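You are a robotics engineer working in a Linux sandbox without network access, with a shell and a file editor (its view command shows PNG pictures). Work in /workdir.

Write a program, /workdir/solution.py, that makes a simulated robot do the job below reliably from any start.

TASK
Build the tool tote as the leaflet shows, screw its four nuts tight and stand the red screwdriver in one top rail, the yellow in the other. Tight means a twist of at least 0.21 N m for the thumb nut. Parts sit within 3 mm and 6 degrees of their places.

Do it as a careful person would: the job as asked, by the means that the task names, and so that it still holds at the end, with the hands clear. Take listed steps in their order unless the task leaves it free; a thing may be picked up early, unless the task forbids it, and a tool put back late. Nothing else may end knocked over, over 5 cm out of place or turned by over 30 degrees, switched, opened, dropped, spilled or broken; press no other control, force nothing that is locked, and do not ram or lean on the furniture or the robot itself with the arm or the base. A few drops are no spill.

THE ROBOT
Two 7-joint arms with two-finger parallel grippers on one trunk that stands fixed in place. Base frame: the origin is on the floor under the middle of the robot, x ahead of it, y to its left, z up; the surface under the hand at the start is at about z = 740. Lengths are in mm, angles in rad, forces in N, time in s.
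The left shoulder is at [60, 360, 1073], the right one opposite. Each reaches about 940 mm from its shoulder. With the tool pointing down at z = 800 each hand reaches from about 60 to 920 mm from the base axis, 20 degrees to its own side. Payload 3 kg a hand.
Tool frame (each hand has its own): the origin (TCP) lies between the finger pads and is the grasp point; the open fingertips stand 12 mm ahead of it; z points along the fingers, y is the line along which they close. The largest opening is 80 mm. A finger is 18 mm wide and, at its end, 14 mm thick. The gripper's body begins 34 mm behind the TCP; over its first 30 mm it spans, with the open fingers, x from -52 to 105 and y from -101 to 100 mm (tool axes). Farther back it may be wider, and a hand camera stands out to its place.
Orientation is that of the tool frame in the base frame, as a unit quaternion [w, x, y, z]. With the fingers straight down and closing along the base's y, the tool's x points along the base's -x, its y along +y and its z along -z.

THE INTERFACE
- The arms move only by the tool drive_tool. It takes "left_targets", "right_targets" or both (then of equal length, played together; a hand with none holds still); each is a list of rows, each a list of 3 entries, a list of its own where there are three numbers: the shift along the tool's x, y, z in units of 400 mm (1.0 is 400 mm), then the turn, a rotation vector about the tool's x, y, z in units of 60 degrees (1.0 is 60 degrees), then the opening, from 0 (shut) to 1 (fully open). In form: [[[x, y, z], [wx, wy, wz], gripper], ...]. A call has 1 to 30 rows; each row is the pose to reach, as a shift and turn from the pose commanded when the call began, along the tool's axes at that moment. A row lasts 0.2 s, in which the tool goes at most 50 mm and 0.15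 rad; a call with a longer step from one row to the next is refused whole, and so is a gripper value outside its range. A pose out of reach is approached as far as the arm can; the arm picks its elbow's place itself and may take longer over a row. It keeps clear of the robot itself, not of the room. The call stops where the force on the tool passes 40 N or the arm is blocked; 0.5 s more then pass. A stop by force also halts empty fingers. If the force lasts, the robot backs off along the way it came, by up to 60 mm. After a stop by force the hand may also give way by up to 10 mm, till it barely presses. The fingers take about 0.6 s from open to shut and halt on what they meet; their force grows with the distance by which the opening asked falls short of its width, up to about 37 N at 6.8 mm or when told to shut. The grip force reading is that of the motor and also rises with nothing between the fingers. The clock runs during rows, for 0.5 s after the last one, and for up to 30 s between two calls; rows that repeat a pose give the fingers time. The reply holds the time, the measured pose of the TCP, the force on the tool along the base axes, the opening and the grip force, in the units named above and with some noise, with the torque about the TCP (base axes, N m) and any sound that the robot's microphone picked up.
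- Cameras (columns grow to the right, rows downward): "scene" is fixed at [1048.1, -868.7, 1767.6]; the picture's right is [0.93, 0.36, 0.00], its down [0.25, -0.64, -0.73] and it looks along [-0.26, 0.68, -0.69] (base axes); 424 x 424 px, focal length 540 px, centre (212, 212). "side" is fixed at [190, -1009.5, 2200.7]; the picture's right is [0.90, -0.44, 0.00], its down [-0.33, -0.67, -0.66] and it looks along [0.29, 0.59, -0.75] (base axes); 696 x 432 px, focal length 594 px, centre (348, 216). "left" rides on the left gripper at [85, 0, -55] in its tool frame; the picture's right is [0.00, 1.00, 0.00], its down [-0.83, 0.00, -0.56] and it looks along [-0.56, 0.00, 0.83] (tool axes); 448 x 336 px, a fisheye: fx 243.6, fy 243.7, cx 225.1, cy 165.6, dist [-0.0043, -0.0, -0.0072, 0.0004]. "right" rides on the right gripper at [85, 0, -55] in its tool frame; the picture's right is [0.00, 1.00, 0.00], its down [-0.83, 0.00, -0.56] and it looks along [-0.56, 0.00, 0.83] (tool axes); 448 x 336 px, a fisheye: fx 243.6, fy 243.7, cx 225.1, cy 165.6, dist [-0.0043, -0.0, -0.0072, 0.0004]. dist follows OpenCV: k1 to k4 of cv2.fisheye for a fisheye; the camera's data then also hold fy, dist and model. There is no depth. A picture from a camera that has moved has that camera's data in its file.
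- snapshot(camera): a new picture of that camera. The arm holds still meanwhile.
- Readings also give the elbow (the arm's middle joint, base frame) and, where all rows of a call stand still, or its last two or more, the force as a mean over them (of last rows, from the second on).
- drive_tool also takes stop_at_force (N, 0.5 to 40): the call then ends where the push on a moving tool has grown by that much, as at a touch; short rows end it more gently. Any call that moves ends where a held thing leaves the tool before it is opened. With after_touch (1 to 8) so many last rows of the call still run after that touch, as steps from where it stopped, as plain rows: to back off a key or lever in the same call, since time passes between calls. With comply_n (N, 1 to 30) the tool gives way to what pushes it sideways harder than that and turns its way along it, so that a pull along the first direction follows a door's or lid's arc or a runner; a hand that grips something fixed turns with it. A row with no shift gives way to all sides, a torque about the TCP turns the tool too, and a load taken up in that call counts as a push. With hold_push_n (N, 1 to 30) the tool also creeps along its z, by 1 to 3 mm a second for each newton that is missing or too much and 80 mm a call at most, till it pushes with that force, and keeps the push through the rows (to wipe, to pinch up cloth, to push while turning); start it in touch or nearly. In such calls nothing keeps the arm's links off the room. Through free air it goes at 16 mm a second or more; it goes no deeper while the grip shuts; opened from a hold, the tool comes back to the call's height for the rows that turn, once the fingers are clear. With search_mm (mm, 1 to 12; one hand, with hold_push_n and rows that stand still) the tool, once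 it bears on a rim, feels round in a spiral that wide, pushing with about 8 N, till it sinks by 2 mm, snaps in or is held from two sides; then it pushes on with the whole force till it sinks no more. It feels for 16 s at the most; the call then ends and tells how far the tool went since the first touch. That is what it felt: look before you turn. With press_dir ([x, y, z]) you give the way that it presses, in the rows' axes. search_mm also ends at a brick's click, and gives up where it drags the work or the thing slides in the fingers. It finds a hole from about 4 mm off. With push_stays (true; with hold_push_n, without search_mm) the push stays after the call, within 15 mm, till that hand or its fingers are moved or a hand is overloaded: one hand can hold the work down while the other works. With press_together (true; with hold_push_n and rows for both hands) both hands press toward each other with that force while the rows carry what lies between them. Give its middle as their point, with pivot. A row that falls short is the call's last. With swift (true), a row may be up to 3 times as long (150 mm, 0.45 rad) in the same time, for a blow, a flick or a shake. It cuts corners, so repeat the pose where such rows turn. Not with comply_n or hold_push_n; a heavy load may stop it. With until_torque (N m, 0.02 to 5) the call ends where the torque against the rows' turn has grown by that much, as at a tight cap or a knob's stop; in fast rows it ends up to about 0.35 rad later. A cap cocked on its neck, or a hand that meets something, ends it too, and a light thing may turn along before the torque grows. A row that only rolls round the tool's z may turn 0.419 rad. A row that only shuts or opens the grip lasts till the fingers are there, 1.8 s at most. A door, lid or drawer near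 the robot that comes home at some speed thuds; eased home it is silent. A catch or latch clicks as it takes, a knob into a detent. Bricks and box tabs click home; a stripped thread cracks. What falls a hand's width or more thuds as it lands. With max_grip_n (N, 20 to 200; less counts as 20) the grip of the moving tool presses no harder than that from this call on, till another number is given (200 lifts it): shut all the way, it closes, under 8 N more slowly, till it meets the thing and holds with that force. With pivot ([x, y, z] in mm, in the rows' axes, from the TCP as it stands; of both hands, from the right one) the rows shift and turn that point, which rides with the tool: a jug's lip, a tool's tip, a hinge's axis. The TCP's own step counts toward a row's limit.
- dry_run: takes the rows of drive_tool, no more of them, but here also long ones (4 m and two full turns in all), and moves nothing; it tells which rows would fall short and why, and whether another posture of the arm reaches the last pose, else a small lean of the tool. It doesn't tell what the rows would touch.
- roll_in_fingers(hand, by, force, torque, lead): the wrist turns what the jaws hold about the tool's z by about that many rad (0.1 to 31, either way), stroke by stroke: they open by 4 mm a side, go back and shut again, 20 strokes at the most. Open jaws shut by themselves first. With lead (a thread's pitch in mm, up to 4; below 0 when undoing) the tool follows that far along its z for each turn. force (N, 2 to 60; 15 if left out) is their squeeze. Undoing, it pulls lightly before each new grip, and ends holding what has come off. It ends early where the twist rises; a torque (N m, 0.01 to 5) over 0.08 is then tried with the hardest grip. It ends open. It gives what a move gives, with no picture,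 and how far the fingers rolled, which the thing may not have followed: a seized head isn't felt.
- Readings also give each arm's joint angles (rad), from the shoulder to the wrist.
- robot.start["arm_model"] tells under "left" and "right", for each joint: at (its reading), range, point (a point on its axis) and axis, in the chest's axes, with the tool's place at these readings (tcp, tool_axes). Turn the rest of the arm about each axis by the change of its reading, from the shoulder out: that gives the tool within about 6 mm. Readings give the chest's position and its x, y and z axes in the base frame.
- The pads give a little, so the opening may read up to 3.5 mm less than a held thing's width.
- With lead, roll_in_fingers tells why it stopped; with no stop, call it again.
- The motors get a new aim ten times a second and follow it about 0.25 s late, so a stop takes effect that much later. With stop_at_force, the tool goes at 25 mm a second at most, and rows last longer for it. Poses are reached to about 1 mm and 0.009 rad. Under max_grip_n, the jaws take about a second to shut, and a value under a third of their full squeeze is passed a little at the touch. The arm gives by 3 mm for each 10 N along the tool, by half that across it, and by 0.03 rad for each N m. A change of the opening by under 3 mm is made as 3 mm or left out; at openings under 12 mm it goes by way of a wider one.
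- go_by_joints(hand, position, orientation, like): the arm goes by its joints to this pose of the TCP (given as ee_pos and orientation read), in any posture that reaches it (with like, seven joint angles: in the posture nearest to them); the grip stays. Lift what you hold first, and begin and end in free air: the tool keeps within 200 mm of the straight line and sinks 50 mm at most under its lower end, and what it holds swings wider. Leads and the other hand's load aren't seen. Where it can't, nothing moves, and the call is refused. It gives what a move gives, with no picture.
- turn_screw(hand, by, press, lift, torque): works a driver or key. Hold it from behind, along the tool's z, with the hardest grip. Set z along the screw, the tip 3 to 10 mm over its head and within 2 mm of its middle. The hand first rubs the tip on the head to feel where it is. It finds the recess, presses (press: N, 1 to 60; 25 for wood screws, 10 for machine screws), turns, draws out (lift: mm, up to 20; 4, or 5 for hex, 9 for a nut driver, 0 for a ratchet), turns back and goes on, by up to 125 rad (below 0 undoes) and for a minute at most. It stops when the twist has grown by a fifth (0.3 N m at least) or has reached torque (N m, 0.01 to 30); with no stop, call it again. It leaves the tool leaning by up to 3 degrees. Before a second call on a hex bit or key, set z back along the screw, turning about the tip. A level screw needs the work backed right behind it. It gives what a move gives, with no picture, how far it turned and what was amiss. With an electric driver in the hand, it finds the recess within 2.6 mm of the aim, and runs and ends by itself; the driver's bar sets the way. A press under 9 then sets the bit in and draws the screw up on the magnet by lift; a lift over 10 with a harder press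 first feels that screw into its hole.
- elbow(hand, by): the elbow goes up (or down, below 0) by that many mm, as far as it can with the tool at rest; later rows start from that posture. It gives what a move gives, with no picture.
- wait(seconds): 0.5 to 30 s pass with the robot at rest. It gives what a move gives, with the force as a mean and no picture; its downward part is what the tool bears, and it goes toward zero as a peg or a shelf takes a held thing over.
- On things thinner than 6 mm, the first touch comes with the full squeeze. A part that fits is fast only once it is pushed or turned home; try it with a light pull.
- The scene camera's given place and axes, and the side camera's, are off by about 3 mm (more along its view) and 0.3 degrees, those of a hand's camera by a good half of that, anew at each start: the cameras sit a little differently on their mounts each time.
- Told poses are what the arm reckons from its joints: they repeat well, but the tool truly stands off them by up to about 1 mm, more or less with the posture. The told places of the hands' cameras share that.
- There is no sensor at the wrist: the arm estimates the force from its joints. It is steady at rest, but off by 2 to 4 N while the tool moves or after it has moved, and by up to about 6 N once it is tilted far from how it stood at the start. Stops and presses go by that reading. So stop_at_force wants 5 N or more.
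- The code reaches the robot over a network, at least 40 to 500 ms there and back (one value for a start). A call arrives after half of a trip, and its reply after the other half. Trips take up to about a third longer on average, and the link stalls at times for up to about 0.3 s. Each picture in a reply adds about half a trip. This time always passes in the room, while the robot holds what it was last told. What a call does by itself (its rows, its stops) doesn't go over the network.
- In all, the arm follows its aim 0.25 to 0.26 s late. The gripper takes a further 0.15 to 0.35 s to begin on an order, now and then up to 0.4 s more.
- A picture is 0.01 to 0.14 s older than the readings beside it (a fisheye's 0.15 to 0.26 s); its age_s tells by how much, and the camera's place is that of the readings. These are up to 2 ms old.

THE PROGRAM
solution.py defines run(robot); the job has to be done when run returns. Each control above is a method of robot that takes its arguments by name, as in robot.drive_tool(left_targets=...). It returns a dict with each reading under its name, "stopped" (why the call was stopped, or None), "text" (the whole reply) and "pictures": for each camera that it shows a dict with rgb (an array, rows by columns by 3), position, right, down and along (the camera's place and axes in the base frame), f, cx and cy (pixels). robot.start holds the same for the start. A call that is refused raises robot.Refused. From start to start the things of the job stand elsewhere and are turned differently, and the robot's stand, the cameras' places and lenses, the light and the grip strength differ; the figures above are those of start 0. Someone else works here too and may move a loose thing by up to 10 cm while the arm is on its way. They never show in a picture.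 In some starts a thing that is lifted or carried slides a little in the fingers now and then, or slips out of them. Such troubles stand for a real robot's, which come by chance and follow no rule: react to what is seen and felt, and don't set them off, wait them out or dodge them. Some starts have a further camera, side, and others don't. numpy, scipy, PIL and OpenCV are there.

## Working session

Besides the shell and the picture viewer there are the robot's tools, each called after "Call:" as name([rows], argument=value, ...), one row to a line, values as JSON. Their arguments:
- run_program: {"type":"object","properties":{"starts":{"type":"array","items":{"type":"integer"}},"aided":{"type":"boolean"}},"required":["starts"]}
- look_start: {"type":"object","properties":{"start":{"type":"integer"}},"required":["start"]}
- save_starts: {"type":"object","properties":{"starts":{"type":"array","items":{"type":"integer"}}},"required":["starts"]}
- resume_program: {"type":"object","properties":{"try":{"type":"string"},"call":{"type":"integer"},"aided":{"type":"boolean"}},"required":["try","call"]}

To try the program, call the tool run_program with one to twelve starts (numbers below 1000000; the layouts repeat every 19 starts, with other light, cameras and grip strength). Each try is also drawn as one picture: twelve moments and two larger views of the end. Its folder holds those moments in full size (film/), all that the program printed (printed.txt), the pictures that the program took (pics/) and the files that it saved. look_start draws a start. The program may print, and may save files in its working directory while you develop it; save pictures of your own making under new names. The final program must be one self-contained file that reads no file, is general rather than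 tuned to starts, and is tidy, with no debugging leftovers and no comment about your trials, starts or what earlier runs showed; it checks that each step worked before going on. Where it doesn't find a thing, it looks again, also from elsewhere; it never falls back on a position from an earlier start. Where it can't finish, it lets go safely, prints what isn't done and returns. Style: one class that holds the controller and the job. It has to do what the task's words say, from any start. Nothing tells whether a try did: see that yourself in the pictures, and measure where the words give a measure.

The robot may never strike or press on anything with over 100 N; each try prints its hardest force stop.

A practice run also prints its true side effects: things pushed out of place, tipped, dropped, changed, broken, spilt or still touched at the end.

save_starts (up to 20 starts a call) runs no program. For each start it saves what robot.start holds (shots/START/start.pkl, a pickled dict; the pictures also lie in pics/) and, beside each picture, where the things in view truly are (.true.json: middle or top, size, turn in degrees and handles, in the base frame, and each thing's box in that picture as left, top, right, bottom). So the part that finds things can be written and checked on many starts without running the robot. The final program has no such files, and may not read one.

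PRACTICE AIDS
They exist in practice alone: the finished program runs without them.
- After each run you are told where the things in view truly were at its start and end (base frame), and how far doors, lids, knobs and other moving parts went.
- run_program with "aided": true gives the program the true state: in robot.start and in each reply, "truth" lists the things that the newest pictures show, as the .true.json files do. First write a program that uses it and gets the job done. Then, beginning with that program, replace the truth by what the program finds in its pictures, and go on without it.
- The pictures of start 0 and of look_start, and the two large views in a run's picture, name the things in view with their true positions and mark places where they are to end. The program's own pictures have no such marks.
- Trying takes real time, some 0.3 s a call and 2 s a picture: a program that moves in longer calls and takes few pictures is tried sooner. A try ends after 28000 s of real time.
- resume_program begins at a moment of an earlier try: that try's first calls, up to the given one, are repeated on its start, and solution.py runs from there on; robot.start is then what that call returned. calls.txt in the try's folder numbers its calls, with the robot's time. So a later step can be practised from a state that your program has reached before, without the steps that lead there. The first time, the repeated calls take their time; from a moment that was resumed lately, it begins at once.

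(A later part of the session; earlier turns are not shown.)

```bash
cd /workdir; cat runs/011_start13/log.txt | tail -30; ls; ls runs | tail; wc -l src/*
```

```text
tion.py", line 797, in travel
    self.travel(other, self.home(other))
    ~~~~~~~~~~~^^^^^^^^^^^^^^^^^^^^^^^^^
  File "solution.py", line 799, in travel
    cloud = self.cloud()
  File "solution.py", line 820, in cloud
    return heap(*(carry(T, SKINS[kind]) for kind, T in self.things(*but)))
                                                       ~~~~~~~~~~~^^^^^^
  File "solution.py", line 817, in things
    return parts + [(p.kind, self.floor @ p.seat) for p in self.built if not any(p is b for b in but)]
                             ~~~~~~~~~~~^~~~~~~~
ValueError: matmul: Input operand 0 does not have enough dimensions (has 0, gufunc core with signature (n?,k),(k,m?)->(n?,m?) requires 1)

__pycache__
ba.py
base.txt
cam.py
dry.py
dry.sh
ed.py
mk.sh
off.py
pics
rect.py
rs.py
runs
sh.py
shots
solution.py
src
start0
t.py
tl.py
v
w.py
x
008_start27
008_start29
008_start33
008_start37
009_start0
010_start0
011_start11
011_start13
011_start15
011_start3
  186 src/10_geometry.py
  166 src/20_parts.py
  151 src/30_vision.py
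  105 src/35_find.py
   76 src/40_paths.py
  152 src/50_arms.py
  157 src/55_look.py
  191 src/60_plan.py
  223 src/65_handle.py
   39 src/80_job.py
   25 src/dev.txt
 1471 total
```

```bash
cd /workdir; cat src/10_geometry.py src/20_parts.py
```

```text
"""Build the tool tote of the leaflet with two arms and their hand cameras.

Lengths are in mm and angles in degrees unless named otherwise. A pose is a 4 x 4 matrix.
Parts are found in plan views made from the hand cameras' pictures; their exact poses come from
fitting the edges of small solid models to the pictures.
"""
import itertools
import math
from collections import namedtuple
from types import SimpleNamespace

import cv2
import numpy as np
from scipy.optimize import least_squares
from scipy.spatial import cKDTree
from scipy.spatial.transform import Rotation

# ---------------------------------------------------------------- poses

UP = np.array([0.0, 0.0, 1.0])
NOTHING = np.zeros((0, 3))


def pose(x=0.0, y=0.0, z=0.0, yaw=0.0):
    c, s = np.cos(np.radians(yaw)), np.sin(np.radians(yaw))
    return np.array([[c, -s, 0, x], [s, c, 0, y], [0, 0, 1, z], [0, 0, 0, 1.0]])


def twist(x):
    """The pose for a shift and a rotation vector, six numbers in all."""
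    T = np.eye(4)
    T[:3, :3] = cv2.Rodrigues(np.radians(np.asarray(x[3:6], float)))[0]
    T[:3, 3] = x[:3]
    return T


def untwist(T):
    return np.r_[T[:3, 3], Rotation.from_matrix(T[:3, :3]).as_rotvec(degrees=True)]


def inv(T):
    out = np.eye(4)
    out[:3, :3] = T[:3, :3].T
    out[:3, 3] = -T[:3, :3].T @ T[:3, 3]
    return out


def carry(T, points):
    return np.asarray(points, float) @ T[:3, :3].T + T[:3, 3]


def raised(T, dz):
    return pose(z=dz) @ T


def yaw_of(T):
    return np.degrees(np.arctan2(T[1, 0], T[0, 0]))


def tilt_of(T):
    return np.degrees(np.arccos(np.clip(T[2, 2], -1, 1)))


def wrap(angle, period=360.0):
    return (angle + period / 2) % period - period / 2


def apart(A, B):
    return float(np.hypot(*(A[:2, 3] - B[:2, 3])))


def apart3(A, B):
    return float(np.linalg.norm(A[:3, 3] - B[:3, 3]))


def upright(T):
    return pose(*T[:3, 3], yaw_of(T))


def unit(v):
    return v / (np.linalg.norm(v, axis=-1, keepdims=True) + 1e-12)


def tool(point, yaw=0.0, lean=0.0, roll=0.0):
    """A tool pose. At yaw 0 the camera is on the robot's side; lean points the fingers away from it."""
    return pose(*point, yaw) @ twist([0, 0, 0, roll, 0, 0]) @ twist([0, 0, 0, 0, 180 - lean, 0])


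# ---------------------------------------------------------------- solid models

# edges: short straight pieces (n, 2, 3); boxes: corners (n, 2, 3); rounds: upright cones (x, y, z0, z1, r0, r1)
Shape = namedtuple("Shape", "edges boxes rounds")


def box(x0, x1, y0, y1, z0, z1):
    return [[x0, y0, z0], [x1, y1, z1]]


def line(a, b, step):
    a, b = np.array(a, float), np.array(b, float)
    cuts = np.linspace(a, b, max(1, int(round(np.linalg.norm(b - a) / step))) + 1)
    return [[p, q] for p, q in zip(cuts, cuts[1:])]


def outline(corners, z, step):
    return [e for a, b in zip(corners, corners[1:] + corners[:1]) for e in line([*a, z], [*b, z], step)]


def circle(x, y, z, r, n):
    a = np.linspace(0, 2 * np.pi, n + 1)
    r = r * (1 + 1 / np.cos(np.pi / n)) / 2
    ring = np.c_[x + r * np.cos(a), y + r * np.sin(a), np.full(n + 1, z)]
    return [[p, q] for p, q in zip(ring, ring[1:])]


def solid(boxes=(), step=None, edges=(), rounds=()):
    """A shape made of boxes and cones; with step, the boxes' true edges are added to the given ones."""
    boxes = np.array(boxes, float).reshape(-1, 2, 3)
    edges = list(edges)
    for axis in range(3 if step else 0):
        u, v = [a for a in range(3) if a != axis]
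        stops = np.unique(boxes[:, :, axis])
        probes = np.zeros((4, 3))
        probes[:, [u, v]] = 0.05 * np.array([[1, 1], [1, -1], [-1, 1], [-1, -1]])
        for a, b, (lo, hi) in itertools.product(np.unique(boxes[:, :, u]), np.unique(boxes[:, :, v]),
                                                zip(stops, stops[1:])):
            ends = np.zeros((2, 3))
            ends[:, u], ends[:, v], ends[:, axis] = a, b, (lo, hi)
            near = (ends.mean(0) + probes)[:, None]
            if ((near > boxes[:, 0]) & (near < boxes[:, 1])).all(2).any(1).sum() % 2:
                edges += line(*ends, step)
    return Shape(np.array(edges, float).reshape(-1, 2, 3), boxes, np.array(rounds, float).reshape(-1, 6))


def merged(placed):
    """One shape from (shape, pose) pairs whose poses are turned by quarter turns only."""
    rounds = [np.r_[carry(T, [*r[:2], 0])[:2], r[2:4] + T[2, 3], r[4:]] for s, T in placed for r in s.rounds]
    return Shape(np.concatenate([carry(T, s.edges) for s, T in placed]),
                 np.concatenate([np.sort(carry(T, s.boxes), 1) for s, T in placed]),
                 np.array(rounds).reshape(-1, 6))


def distance(shape, points):
    """How far each point is from the shape; 0 inside it."""
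    p = points[:, None]
    gap = np.maximum(np.maximum(shape.boxes[:, 0] - p, p - shape.boxes[:, 1]), 0)
    best = np.sqrt((gap ** 2).sum(2)).min(1, initial=1e6)
    for x, y, z0, z1, *radii in shape.rounds:
        side = np.maximum(np.hypot(points[:, 0] - x, points[:, 1] - y) - max(radii), 0)
        best = np.minimum(best, np.hypot(side, np.maximum(np.maximum(z0 - points[:, 2], points[:, 2] - z1), 0)))
    return best


def screened(shape, eye, points, grow):
    """Which points the shape, grown by a margin, hides from the eye."""
    ray = points - eye
    ray = np.where(np.abs(ray) < 1e-6, 1e-6, ray)
    a = (shape.boxes[:, 0] - grow - eye) / ray[:, None]
    b = (shape.boxes[:, 1] + grow - eye) / ray[:, None]
    enter, leave = np.minimum(a, b).max(2), np.maximum(a, b).min(2)
    hit = ((enter < leave) & (enter < 1) & (leave > 0)).any(1)
    flat = (ray[:, :2] ** 2).sum(1)
    for x, y, z0, z1, *radii in shape.rounds:
        off = eye[:2] - (x, y)
        mid = -(ray[:, :2] @ off) / flat
        room = mid ** 2 - (off @ off - (min(radii) + grow) ** 2) / flat
        half = np.sqrt(np.maximum(room, 0))
        a, b = (z0 - grow - eye[2]) / ray[:, 2], (z1 + grow - eye[2]) / ray[:, 2]
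        enter, leave = np.maximum(mid - half, np.minimum(a, b)), np.minimum(mid + half, np.maximum(a, b))
        hit |= (room > 0) & (enter < leave) & (enter < 1) & (leave > 0)
    return hit


def skin(shape, step):
    """Points all over the shape's surface."""
    points = []
    for lo, hi in shape.boxes:
        axes = [np.linspace(a, b, int(np.ceil((b - a) / step)) + 1) for a, b in zip(lo, hi)]
        grid = np.stack(np.meshgrid(*axes), -1).reshape(-1, 3)
        points.append(grid[((grid == lo) | (grid == hi)).any(1)])
    for x, y, z0, z1, r0, r1 in shape.rounds:
        for z, r in np.linspace((z0, r0), (z1, r1), int(np.ceil((z1 - z0) / step)) + 1):
            points.append(np.array(circle(x, y, z, r, max(6, int(6.3 * r / step))))[:, 0])
    return np.concatenate(points)


# ---------------------------------------------------------------- the parts
# Each part's origin is in the middle of its underside, with x along its length.

TABLE = 740.0
SUNK, DECK, RIM, RAIL_TOP, ROD_TOP = 14.0, 18.0, 88.0, 98.0, 107.0      # heights in the built tote
RODS = [(115.0, 60.0), (-115.0, 60.0), (-115.0, -60.0), (115.0, -60.0)]
NUT_R, NUT_H = 13.5, 14.0


def floor_shape():
    cuts = [(90.9, 5.3), (33.9, 5.3), (33.9, 56.3), (26.1, 56.3), (26.1, 5.3)]
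    half = cuts + [(-x, y) for x, y in cuts[::-1]]
    edges = outline(half + [(-x, -y) for x, y in half], DECK, 8)
    edges += outline([(137, 82), (-137, 82), (-137, -82), (137, -82)], DECK, 10)
    for x, y in RODS:
        edges += outline([(x + a, y + b) for a, b in 15.9 * np.array([(1, 1), (-1, 1), (-1, -1), (1, -1)])], DECK, 8)
    rods = [(x, y, DECK, ROD_TOP, 2.8, 2.8) for x, y in RODS]
    return solid([box(-137, 137, -82, 82, 0, DECK)], None, edges, rods)


def post_shape():
    corners = [box(*sorted((4 * a, 15 * a)), *sorted((4 * b, 15 * b)), 0, 74) for a in (1, -1) for b in (1, -1)]
    return solid(corners + [box(-7, 7, -7, 7, 0, 74)], 6, circle(0, 0, 74, 3.75, 8) + circle(0, 0, 0, 3.75, 8))


def board_shape(thickness, panels):
    return solid([box(x0, x1, -thickness / 2, thickness / 2, z0, z1) for x0, x1, z0, z1 in panels], 7)


def rail_shape():
    holes = [e for x, y, r in ((60, 11, 4), (-60, 11, 4), (0, -5, 3.75)) for e in circle(x, y, 10, r, 10)]
    return solid([box(-75, 75, -26, 26, 0, 10)], 8, holes)


def nut_shape():
    rims = circle(0, 0, NUT_H, NUT_R, 20) + circle(0, 0, 0, NUT_R, 20) + circle(0, 0, NUT_H, 3, 6)
    return solid(edges=rims, rounds=[(0, 0, 0, NUT_H, NUT_R, NUT_R)])


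def driver_shape():
    profile = [(57, 10), (59.5, 12), (63, 12), (72, 9), (86, 13), (123, 13), (134, 8.5)]
    handle = [(0, 0, z0, z1, r0, r1) for (z0, r0), (z1, r1) in zip(profile, profile[1:])]
    rims = circle(0, 0, 134, 8.5, 14) + circle(0, 0, 59.5, 12, 14)
    return solid(edges=rims, rounds=[(0, 0, 0, 57, 3, 3)] + handle)


SHAPES = {
    "floor": floor_shape(),
    "post": post_shape(),
    "long": board_shape(6, [(-107, 107, 0, 70)]),
    "short": board_shape(6, [(-52, 52, 0, 70)]),
    "divider": board_shape(6, [(-55.5, -5.5, 0, 73.5), (5.5, 55.5, 0, 73.5), (-55.5, 55.5, 0, 36.5)]),
    "handle": board_shape(9, [(-90, -34, 0, 73.5), (34, 90, 0, 73.5), (-26, 26, 0, 73.5), (-72, 72, 37, 100),
                              (-60, -43, 90, 148), (43, 60, 90, 148), (-60, 60, 129, 148)]),
    "rail": rail_shape(),
    "nut": nut_shape(),
    "red": driver_shape(),
    "yellow": driver_shape(),
    "rack": solid([box(-136, 136, -145, 145, 0, 22)]),
    "block": solid([box(-65, 65, -20, 20, 0, 44)]),
}
SKINS = {kind: skin(shape, 15 if kind == "rack" else 7) for kind, shape in SHAPES.items()}

# foot: how high it stands over the table as laid out; level: the height at which it shows in a plan view;
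# turn: the angle after which it looks the same (0 if round); width: between the fingers;
# sure: the least rating at which it counts as found; entry: how far over its seat it first meets the tote;
# seats: its places in the floor's frame.
Kind = namedtuple("Kind", "name colour foot level turn width sure entry seats")
HOLES = [pose(x, 0, RAIL_TOP - 57) for x in (99, -99)]
KINDS = {
    "floor": Kind("floor", "wood", 0, DECK, 180, 0, 0.1, 0, [pose()]),
    "post": Kind("corner post", None, 0, 74, 90, 30, 0.09, 93, [pose(x, y, SUNK) for x, y in RODS]),
    "short": Kind("short board", "green", 6, 70, 180, 6, 0.1, 70, [pose(x, 0, DECK, 90) for x in (115, -115)]),
    "long": Kind("long board", "green", 6, 70, 180, 6, 0.1, 70, [pose(0, y, DECK) for y in (60, -60)]),
    "divider": Kind("divider", "wood", 6, 73.5, 180, 6, 0.1, 74, [pose(x, 0, SUNK, 90) for x in (30, -30)]),
    "handle": Kind("handle board", "wood", 6, 148, 180, 9, 0.1, 74, [pose(0, 0, SUNK)]),
    "rail": Kind("top rail", "wood", 0, 10, 360, 52, 0.45, 19, [pose(104, 0, RIM, -90), pose(-104, 0, RIM, 90)]),
    "nut": Kind("thumb nut", "black", 0, NUT_H, 0, 2 * NUT_R, 0.35, 9, [pose(*r, RAIL_TOP) for r in RODS]),
    "red": Kind("red screwdriver", "red", 5, 105, 0, 26, 0.04, 57, HOLES[:1]),
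    "yellow": Kind("yellow screwdriver", "yellow", 5, 105, 0, 26, 0.04, 57, HOLES[1:]),
}
BOARDS, DRIVERS, SMALL = ("short", "long", "divider", "handle"), ("red", "yellow"), ("post", "rail", "nut")
FINISHED = np.concatenate([carry(seat, SKINS[k]) for k in KINDS for seat in KINDS[k].seats if k not in DRIVERS])
IN_RACK = [(kind, pose(x, y, 6)) for kind, x, y in [("short", 70, -126), ("short", -70, -126), ("divider", 72, -63),
                                                    ("divider", -72, -63), ("long", 0, 0), ("long", 0, 63),
                                                    ("handle", 0, 126)]]
FLOOR_RIM = np.array(outline([(137, 82), (-137, 82), (-137, -82), (137, -82)], 0, 15))[:, 0]


def footprint(kind):
    return SKINS[kind][SKINS[kind][:, 2] == 0]


def in_way(route, points):
    """Whether the floor, dragged through these poses, comes close to any of the points."""
    return any((np.abs(carry(inv(T), points)[:, :2]) < (137 + 22, 82 + 22)).all(1).any() for T in route)


def turns(kind):
    """The turns about its upright that leave a part as it is."""
    return [pose(yaw=a) for a in range(0, 360, KINDS[kind].turn or 15)]


# ---------------------------------------------------------------- the hand, in the tool frame

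LENS = np.array([85.0, 0.0, -55.0])
CAMERA = pose(*LENS) @ twist([0, 0, 0, 0, -34.16, 0]) @ pose(yaw=90)
PALM = [box(-24, 24, -102, 102, -66, -34), box(-31, 31, -102, 102, -112, -66), box(-52, -24, -17, 17, -81, -45)]
RIG = solid(PALM + [box(70, 112, -17, 17, -84, -44), box(24, 90, -10, 10, -105, -65), box(-95, 0, -36, 36, -158, -100)],
            rounds=[(0, 0, -260, -100, 48, 48)])
RIG_CORNERS = skin(RIG, 60)


def fingers(opening):
    return [box(-x, x, *sorted((side * (opening / 2 + inner), side * (opening / 2 + outer))), z0, z1)
            for x, inner, outer, z0, z1 in ((9, 0, 14, -6, 12), (10, 6, 21, -20, -6), (11, 8, 26, -34, -20))
            for side in (1, -1)]


def tip_depth(lean):
    """How far the fingertips reach below the TCP."""
    return 12 * np.cos(np.radians(lean)) + 9 * abs(np.sin(np.radians(lean)))


def grasps(kind):
    """Ways to hold a part, as (cost, the tool's pose in the part's frame), the cheapest first."""
    holds = {"post": [(0, 66)], "long": [(-45, 62), (-60, 62)], "short": [(0, 62), (-20, 62)],
             "divider": [(-22, 65.5), (22, 65.5)], "handle": [(-20, 140), (-45, 140), (45, 140)],
             "rail": [(-45, 13.5), (-60, 13.5), (60, 13.5)], "nut": [(0, 15)]}.get(kind, [(0, 113)])
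    tilts = (0, 2, -2, 4, -4, 6, -6, 8, -8) if kind == "handle" else (0,)
    found = []
    for (rank, (x, z)), lean, tilt in itertools.product(enumerate(holds), range(-55, 56, 5), tilts):
        grasp = tool((x, 0, max(z, tip_depth(lean) + 1.5)), 0, lean)
        if distance(RIG, carry(inv(grasp), SKINS[kind])).min() > 3:
            cost = rank + abs(lean) / (5 if lean > 0 else 4) + abs(tilt)
            found += [(cost, twist([0, 0, 0, tilt, 0, 0]) @ pose(yaw=yaw) @ grasp)
                      for yaw in range(0, 360, min(KINDS[kind].turn, 180) or 15)]
    return sorted(found, key=lambda g: g[0])


def squared(grasp):
    """A grasp as it is once the pads have tilted the board to lie flat between them."""
    return twist([0, 0, 0, -np.degrees(np.arcsin(grasp[2, 1])) * np.sign(grasp[1, 1]), 0, 0]) @ grasp


GRASPS = {kind: grasps(kind) for kind in KINDS if kind != "floor"}
UPRIGHT_ON_NUT = [(cost, grasp) for cost, grasp in GRASPS["nut"] if cost == 0]
AT_BOARD_END = [(lean / 10, pose(yaw=yaw) @ tool((-101, 0, 65), 0, lean)) for lean in (10, 20, 0) for yaw in (0, 180)]
ON_RAIL_TOP = [(abs(lean) / 5, pose(yaw=yaw) @ tool((0, 0, 10 + tip_depth(lean)), 0, lean))
               for lean in sorted(range(-50, 51, 5), key=abs) for yaw in (90, 270)]


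def touches(kind):
    """All the ways in which a hand can move a part."""
    return sorted(GRASPS[kind] + (ON_RAIL_TOP if kind == "rail" else []), key=lambda way: way[0])


def lift(kind):
    """How far a part is raised before it is carried off."""
    return 50.0 if kind in DRIVERS else 22.0


def gape(kind):
    """How far the fingers open to take a part."""
    return KINDS[kind].width + (52.0 if kind == "handle" else 22.0)
```

```bash
cd /workdir; cat src/30_vision.py src/35_find.py src/40_paths.py
```

```text
# ---------------------------------------------------------------- pictures and edge fits

def make_view(picture, opening, mount):
    """A hand camera's picture with its pose; mount corrects the pose that came with it."""
    told = np.eye(4)
    told[:3, :3] = np.array([picture["right"], picture["down"], picture["along"]], float).T
    told[:3, 3] = picture["position"]
    view = SimpleNamespace(rgb=cv2.GaussianBlur(np.asarray(picture["rgb"], np.float32), (0, 0), 0.6),
                           told=told, pose=told @ mount, tool=told @ inv(CAMERA), hand=solid(PALM + fingers(opening)),
                           focal=np.array([picture["f"], picture["fy"]]), dist=np.array(picture["dist"], float),
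                           centre=np.array([picture["cx"], picture["cy"]]))
    view.white = table_colour(view)
    return view


def pixels(view, q):
    """Where points given in the camera's frame lie in its fisheye picture."""
    r = np.hypot(q[..., 0], q[..., 1]) + 1e-9
    t = np.arctan2(r, q[..., 2])
    k, t2 = view.dist, t * t
    bent = t * (1 + t2 * (k[0] + t2 * (k[1] + t2 * (k[2] + t2 * k[3]))))
    return view.centre + view.focal * q[..., :2] * (bent / r)[..., None]


def in_picture(view, uv, margin=4):
    h, w = view.rgb.shape[:2]
    return ((uv > margin) & (uv < (w - 1 - margin, h - 1 - margin))).all(-1) & \
        (np.linalg.norm(uv - view.centre, axis=-1) < 252 - margin)


def colours(view, uv):
    uv = uv.astype(np.float32)
    flat = uv.reshape(len(uv), -1, 2)
    return cv2.remap(view.rgb, flat, None, cv2.INTER_CUBIC, borderMode=cv2.BORDER_REPLICATE).reshape(*uv.shape[:-1], 3)


def seen_edges(view, shape, T, screens):
    """The edge pieces that the view shows of a shape at T; all poses are in the camera's frame."""
    eye = inv(T)[:3, 3]
    edges = [shape.edges]
    for x, y, z0, z1, r0, r1 in shape.rounds:
        to_eye = eye[:2] - (x, y)
        cosine = (r0 + (r1 - r0) * (eye[2] - z0) / (z1 - z0)) / np.hypot(*to_eye)
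        for side in (1, -1) if abs(cosine) < 1 else ():
            a = np.arctan2(to_eye[1], to_eye[0]) + side * np.arccos(cosine)
            ends = [(x + r * np.cos(a), y + r * np.sin(a), z) for z, r in ((z0, r0), (z1, r1))]
            edges.append(np.array(line(*ends, 4)))
    edges = np.concatenate(edges)
    uv = pixels(view, carry(T, edges))
    edges = edges[in_picture(view, uv).all(1) & (np.linalg.norm(uv[:, 1] - uv[:, 0], axis=1) > 1)]
    for other, place, grow in [(shape, T, -0.15)] + screens:
        local = inv(place) @ T
        inner = edges[:, :1] + (edges[:, 1:] - edges[:, :1]) * np.array([[0.1], [0.9]])
        hidden = screened(other, inv(place)[:3, 3], carry(local, inner).reshape(-1, 3), grow)
        edges = edges[~hidden.reshape(-1, 2).any(1)]
    return edges


def edge_profiles(terms, x, sigma, span):
    """Edge strength across each edge piece, every half pixel, and how the piece moves with x."""
    offsets = np.arange(-2 * span - 1, 2 * span + 2) / 2
    strength, slopes = [], []
    for view, shape, place, screens in terms:
        T = place(x)
        edges = seen_edges(view, shape, T, screens)
        if not len(edges):
            continue
        middle = edges.mean(1)
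        run = pixels(view, carry(T, edges[:, :1] + (edges[:, 1:] - edges[:, :1]) * np.linspace(.15, .85, 5)[:, None]))
        across = unit(run[:, -1] - run[:, 0])[:, ::-1] * (1, -1)
        profile = colours(view, run[:, :, None] + offsets[:, None] * across[:, None, None]).mean(1)
        step = np.linalg.norm(profile[:, 2:] - profile[:, :-2], axis=2)
        strength.append(step / np.sqrt(profile.mean((1, 2)).clip(0) + 20)[:, None])
        slope = np.zeros((len(edges), len(x)))
        for i in np.flatnonzero(sigma):
            moved = pixels(view, carry(place(x + 0.01 * np.eye(len(x))[i]), middle))
            slope[:, i] = 100 * ((moved - run[:, 2]) * across).sum(1)
        slopes.append(slope)
    if not strength:
        return np.zeros((0, len(offsets) - 2)), np.zeros((0, len(x)))
    return np.concatenate(strength), np.concatenate(slopes)


def best_shift(strength, slopes, sigma):
    """The change of the parameters that puts most edge pieces on edges of the picture."""
    rng = np.random.default_rng(0)
    worth = (strength ** 2 / (strength ** 2 + 1)).astype(np.float32)
    last = worth.shape[1] - 1
    rows = np.arange(len(worth))[:, None]
    speed = np.sqrt((slopes ** 2).mean(0)) + 1e-6
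    trials = rng.normal(size=(2000, len(sigma))) * sigma
    for blur in (2.0, 1.0, 0.5, 0.3):
        soft = cv2.GaussianBlur(worth, (0, 0), 2 * blur, sigmaY=1e-3)
        at = np.clip(np.rint(2 * slopes @ trials.T + last / 2), 0, last).astype(int)
        score = soft[rows, at].mean(0) - 0.002 * ((trials / (sigma + 1e-9)) ** 2).sum(1)
        best = trials[np.argsort(-score)[:40]]
        spread = np.minimum(0.5 * sigma, 0.8 * blur / speed)
        trials = np.r_[best, np.repeat(best, 25, 0) + rng.normal(size=(1000, len(sigma))) * spread]
    return best[0]


def align(terms, sigma):
    """Fit parameters of prior spread sigma so that model edges lie on picture edges.

    A term is (view, shape, place, screens), where place(x) is the shape's pose in the camera's frame.
    Gives the parameters, the share of edge pieces that were found, and the spread that is left.
    """
    sigma = np.array(sigma, float)
    x = np.zeros(len(sigma))
    prior = np.diag(1 / (sigma ** 2 + 1e-10))
    strength, slopes = edge_profiles(terms, x, sigma, 1)
    if len(strength) < 6:
        return x, 0.0, sigma
    span = int(np.clip(2.5 * np.percentile(np.linalg.norm(slopes * sigma, axis=1), 90), 3, 40))
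    for size, share in ((span, 1.0), (4, min(1.0, 1.5 / span))):
        strength, slopes = edge_profiles(terms, x, sigma, size)
        if len(strength):
            x = x + best_shift(strength, slopes, sigma * share)
    for width in (1.2, 0.8, 0.6):
        strength, slopes = edge_profiles(terms, x, sigma, 3)
        if len(strength) < 6:
            return x, 0.0, sigma
        left, mid, right = strength[:, :-2], strength[:, 1:-1], strength[:, 2:]
        offset = np.arange(-5, 6) / 2 + 0.25 * (left - right) / np.minimum(left + right - 2 * mid, -1e-6)
        peak = np.where((mid >= left) & (mid > right), mid, 0)
        pick = np.arange(len(peak)), np.argmax(peak * np.exp(-np.minimum((offset / (2 * width)) ** 2, 50)), 1)
        offset, peak = np.where(peak[pick] > 0, offset[pick], 9), peak[pick]
        change = np.zeros(len(x))
        for _ in range(6):
            miss = offset - slopes @ change
            weight = peak ** 2 / (peak ** 2 + 1) / (1 + (miss / width) ** 2) ** 2 / 0.5 ** 2
            normal = slopes.T @ (slopes * weight[:, None]) + prior
            change = np.linalg.solve(normal, slopes.T @ (weight * offset) - prior @ x)
        x = x + change
    found = (np.abs(miss) < 0.8) * peak ** 2 / (peak ** 2 + 0.25)
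    return x, float(found.mean()), np.sqrt(np.diag(np.linalg.inv(normal)))


def screens_for(view, others):
    """The view's own hand and the other (shape, pose) pairs as things that hide, in the camera's frame."""
    to_camera = inv(view.pose)
    return [(view.hand, to_camera @ view.tool, 2.0)] + [(shape, to_camera @ T, 0.8) for shape, T in others]


def fit(shape, T, views, sigma, others=()):
    """Refine the pose T of a shape that stands still; sigma is along and about its own axes."""
    terms = [(v, shape, lambda x, A=inv(v.pose) @ T: A @ twist(x), screens_for(v, others)) for v in views]
    x, quality, spread = align(terms, sigma)
    return T @ twist(x), quality, spread


# ---------------------------------------------------------------- finding parts in plan views

CELL = 2.0


def tint(rgb, colour):
    """Where a picture, in which the table is (1, 1, 1), has the colour."""
    r, g, b = np.moveaxis(rgb, -1, 0)
    if colour == "green":
        return g > 1.25 * r
    if colour == "red":
        return r > 2.2 * g
    if colour == "yellow":
        return (g > 2.8 * b) & (g > 0.72 * r)
    if colour == "wood":
        return (r > 1.3 * b) & (r > g) & (r < 2.2 * g)
    return (colour == "black") & (np.maximum(np.abs(r - g), np.abs(b - g)) < 0.1 + 0.1 * g) & (g < 0.55)


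def seen_on(view, points):
    """The colours, with the table as white, that the view shows at a grid of points, and where it sees them."""
    uv = pixels(view, carry(inv(view.pose), points))
    few = points[::4, ::4]
    hidden = screened(view.hand, LENS, carry(inv(view.tool), few.reshape(-1, 3)), 4).reshape(few.shape[:2])
    hidden = np.kron(hidden, np.ones((4, 4), bool))[:uv.shape[0], :uv.shape[1]]
    return colours(view, uv) / view.white, in_picture(view, uv) & ~hidden


def table_colour(view):
    points = np.stack(np.meshgrid(np.arange(540, 920, 8.0), np.arange(-480, 560, 8.0), TABLE), -1)[:, :, 0]
    view.white = 1.0
    rgb, ok = seen_on(view, points)
    rgb = rgb[ok] if ok.sum() > 50 else view.rgb.reshape(-1, 3)
    colourful = np.ptp(rgb, axis=1) / (rgb.sum(1) + 1) - rgb.sum(1) / 8000
    return np.median(rgb[colourful <= np.percentile(colourful, 30)], 0) + 1


def plan_view(views, xs, ys, z, colour):
    """Over a level plane: the edges that the views agree on, as doubled directions, and the colour's share."""
    points = np.stack(np.meshgrid(xs, ys, z, indexing="ij"), -1)[:, :, 0]
    total = np.zeros((len(xs), len(ys), 3), np.float32)
    weights = np.full((len(xs), len(ys), 1), 1e-3, np.float32)
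    for view in views:
        eye = view.pose[:3, 3]
        near = np.ix_(np.abs(xs - eye[0]) < 560, np.abs(ys - eye[1]) < 400)
        if min(points[near].shape[:2]) < 4 or eye[2] < z + 20:
            continue
        rgb, ok = seen_on(view, points[near])
        tone = np.sqrt(rgb.clip(0)).astype(np.float32)
        dx, dy = cv2.Sobel(tone, -1, 0, 1), cv2.Sobel(tone, -1, 1, 0)
        power = (dx ** 2 + dy ** 2).sum(2) + 0.4 ** 2
        field = np.dstack([(dx ** 2 - dy ** 2).sum(2) / power, 2 * (dx * dy).sum(2) / power, tint(rgb, colour)])
        weight = cv2.erode(ok.astype(np.float32), None) * (250 / np.linalg.norm(points[near] - eye, axis=2)) ** 3
        total[near] += field * weight[..., None]
        weights[near] += weight[..., None]
    return cv2.GaussianBlur(total / weights, (0, 0), 0.7)


def stencil(shape, top, yaw, half):
    """What plan_view shows around a shape whose top face lies in the plane."""
    out = np.zeros((2 * half + 1, 2 * half + 1, 3), np.float32)
    edges = carry(pose(yaw=yaw), shape.edges[(np.abs(shape.edges[:, :, 2] - top) < 0.1).all(1)])[:, :, :2]
    run = edges[:, 1] - edges[:, 0]
    angle, length = 2 * np.arctan2(run[:, 0], -run[:, 1]), np.linalg.norm(run, axis=1)
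    for share in np.linspace(0.0625, 0.9375, 8):
        i, j = np.rint((edges[:, 0] + share * run) / CELL + half).astype(int).T
        np.add.at(out[:, :, :2], (i, j), np.c_[np.cos(angle), np.sin(angle)] * length[:, None] / length.sum() / 8)
    cells = CELL * np.arange(-half, half + 1)
    grid = np.stack(np.meshgrid(cells, cells, top - 0.1, indexing="ij"), -1).reshape(-1, 3)
    gap = distance(shape, carry(pose(yaw=-yaw), grid)).reshape(out.shape[:2])
    inside, around = gap == 0, (gap > 3) & (gap < 9)
    out[:, :, 2] = 0.5 * (inside / inside.sum() - around / around.sum())
    return out


def candidates(views, kind, area, count):
    """The likeliest (score, pose) pairs for a part that stands as it was laid out."""
    shape, info = SHAPES[kind], KINDS[kind]
    radius = np.linalg.norm(SKINS[kind][:, :2], axis=1).max()
    half = int(radius / CELL) + 6
    xs, ys = (np.arange(lo - half * CELL, hi + half * CELL, CELL) for lo, hi in area)
    field = plan_view(views, xs, ys, TABLE + info.foot + info.level, info.colour)
    best, turn = -9.0, 0.0
    for yaw in np.arange(0, min(info.turn, 180) or 1, max(2.5, 210 / radius)):
        score = cv2.matchTemplate(field, stencil(shape, info.level, yaw, half), cv2.TM_CCORR)
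        best, turn = np.maximum(best, score), np.where(score > best, yaw, turn)
    found = []
    for _ in range(count):
        i, j = np.unravel_index(best.argmax(), best.shape)
        found.append((float(best[i, j]), pose(xs[i + half], ys[j + half], TABLE + info.foot, turn[i, j])))
        cv2.circle(best, (int(j), int(i)), int(min(1.5 * radius, 40) / CELL), -9.0, -1)
    return found


def nearest_views(views, kind, T, count=3):
    """The nearest views that show most of a part at T."""
    points = carry(T, SKINS[kind][::len(SKINS[kind]) // 30 + 1])

    def shown(view):
        free = ~screened(view.hand, LENS, carry(inv(view.tool), points), 2)
        return (free & in_picture(view, pixels(view, carry(inv(view.pose), points)))).mean()

    return sorted([v for v in views if shown(v) > 0.5], key=lambda v: np.linalg.norm(v.pose[:3, 3] - T[:3, 3]))[:count]


# ---------------------------------------------------------------- reach and paths

UPPER_ARM, FOREARM, WRIST_OFFSET, WRIST_TO_TCP = 326.6, 392.8, 88.0, 207.0
WRIST_MIDDLE, WRIST_SWING = 45.0, 164.0     # the last joint's range; its middle is turned toward the other arm


# stretch: the mm that the arm could still go out; turn: the last joint's angle from its middle
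Posture = namedtuple("Posture", "stretch turn wrist outward elbow")


def posture(shoulder, T):
    """How the arm stands, with its elbow up, when the tool is at T."""
    zx, zy, zz = T[:3, 2].tolist()
    flange = x, y, z = (T[:3, 3] - WRIST_TO_TCP * T[:3, 2] - shoulder).tolist()
    pitch, least = 0.0, math.asin(max(zz, -1.0)) + 0.2
    for _ in range(3):
        flat = math.cos(pitch) / math.hypot(x, y)
        along = flat * (x * zx + y * zy) + math.sin(pitch) * zz
        outward = flat * x - along * zx, flat * y - along * zy, math.sin(pitch) - along * zz
        scale = WRIST_OFFSET / math.hypot(*outward)
        x, y, z = (f - scale * o for f, o in zip(flange, outward))
        span = math.hypot(x, y, z)
        dip = math.acos(min(1.0, (FOREARM ** 2 + span ** 2 - UPPER_ARM ** 2) / (2 * FOREARM * span)))
        slope = math.asin(z / span) - dip
        pitch = max(min(slope - 0.21, 0.0), least)
    outward, flat = np.array(outward) * scale / WRIST_OFFSET, math.cos(slope) / math.hypot(x, y)
    last = math.degrees(math.atan2(outward @ T[:3, 1], -outward @ T[:3, 0]))
    wrist = shoulder + (x, y, z)
    return Posture(UPPER_ARM + FOREARM - span, wrap(last - math.copysign(WRIST_MIDDLE, shoulder[1])),
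                   wrist, outward, wrist - FOREARM * np.array([flat * x, flat * y, math.sin(slope)]))


def arm_gap(shoulder, T, points):
    """How close the wrist's housing and the forearm come to the points and the table."""
    arm = posture(shoulder, T)
    axis = np.cross(arm.outward, T[:3, 2])
    points = above(points, arm.wrist[2] - 125) - arm.wrist
    along = points @ axis
    around = np.sqrt(np.maximum((points ** 2).sum(1) - along ** 2, 0))
    gaps = [np.hypot(np.maximum(np.abs(along - 40) - 100, 0), np.maximum(around - 56, 0)).min(initial=99),
            arm.wrist[2] - 56 + min(140 * axis[2], -60 * axis[2]) - TABLE]
    for start in (20 * axis, 90 * axis):
        run = arm.elbow - arm.wrist - start
        share = np.clip((points - start) @ run / (run @ run), 0, 1)
        gaps.append(np.linalg.norm(points - start - share[:, None] * run, axis=1).min(initial=150) - 52)
    return min(gaps) - 4


def heap(*clouds):
    """Point clouds as one, the lowest points first."""
    points = np.concatenate([NOTHING, *clouds])
    return points[np.argsort(points[:, 2])]


def above(points, z):
    return points[np.searchsorted(points[:, 2], z):]


def split(shoulder, T):
    """A tool pose as place, swing from upright, and a yaw that keeps within the last joint's range."""
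    axis = np.cross(-UP, T[:3, 2])
    swing = unit(axis) * np.degrees(np.arctan2(np.linalg.norm(axis), -T[2, 2]))
    upright = twist([0, 0, 0, *-swing]) @ T @ inv(tool((0, 0, 0)))
    arm = T[:3, 3] - WRIST_TO_TCP * T[:3, 2] - shoulder
    about = np.degrees(np.arctan2(arm[1], arm[0])) - np.sign(shoulder[1]) * WRIST_MIDDLE - posture(shoulder, T).turn
    return np.r_[T[:3, 3], swing, about + wrap(yaw_of(upright) - about)]


def between(shoulder, A, B, step=40.0, turn=7.5):
    """Tool poses from A to B, evenly spaced."""
    a, b = split(shoulder, A), split(shoulder, B)
    change = b - a
    n = int(max(np.linalg.norm(change[:3]) / step, (np.linalg.norm(change[3:6]) + abs(change[6])) / turn)) + 1
    return [twist(x[:6]) @ tool((0, 0, 0), x[6]) for x in np.linspace(a, b, n + 1)[1:]]
```

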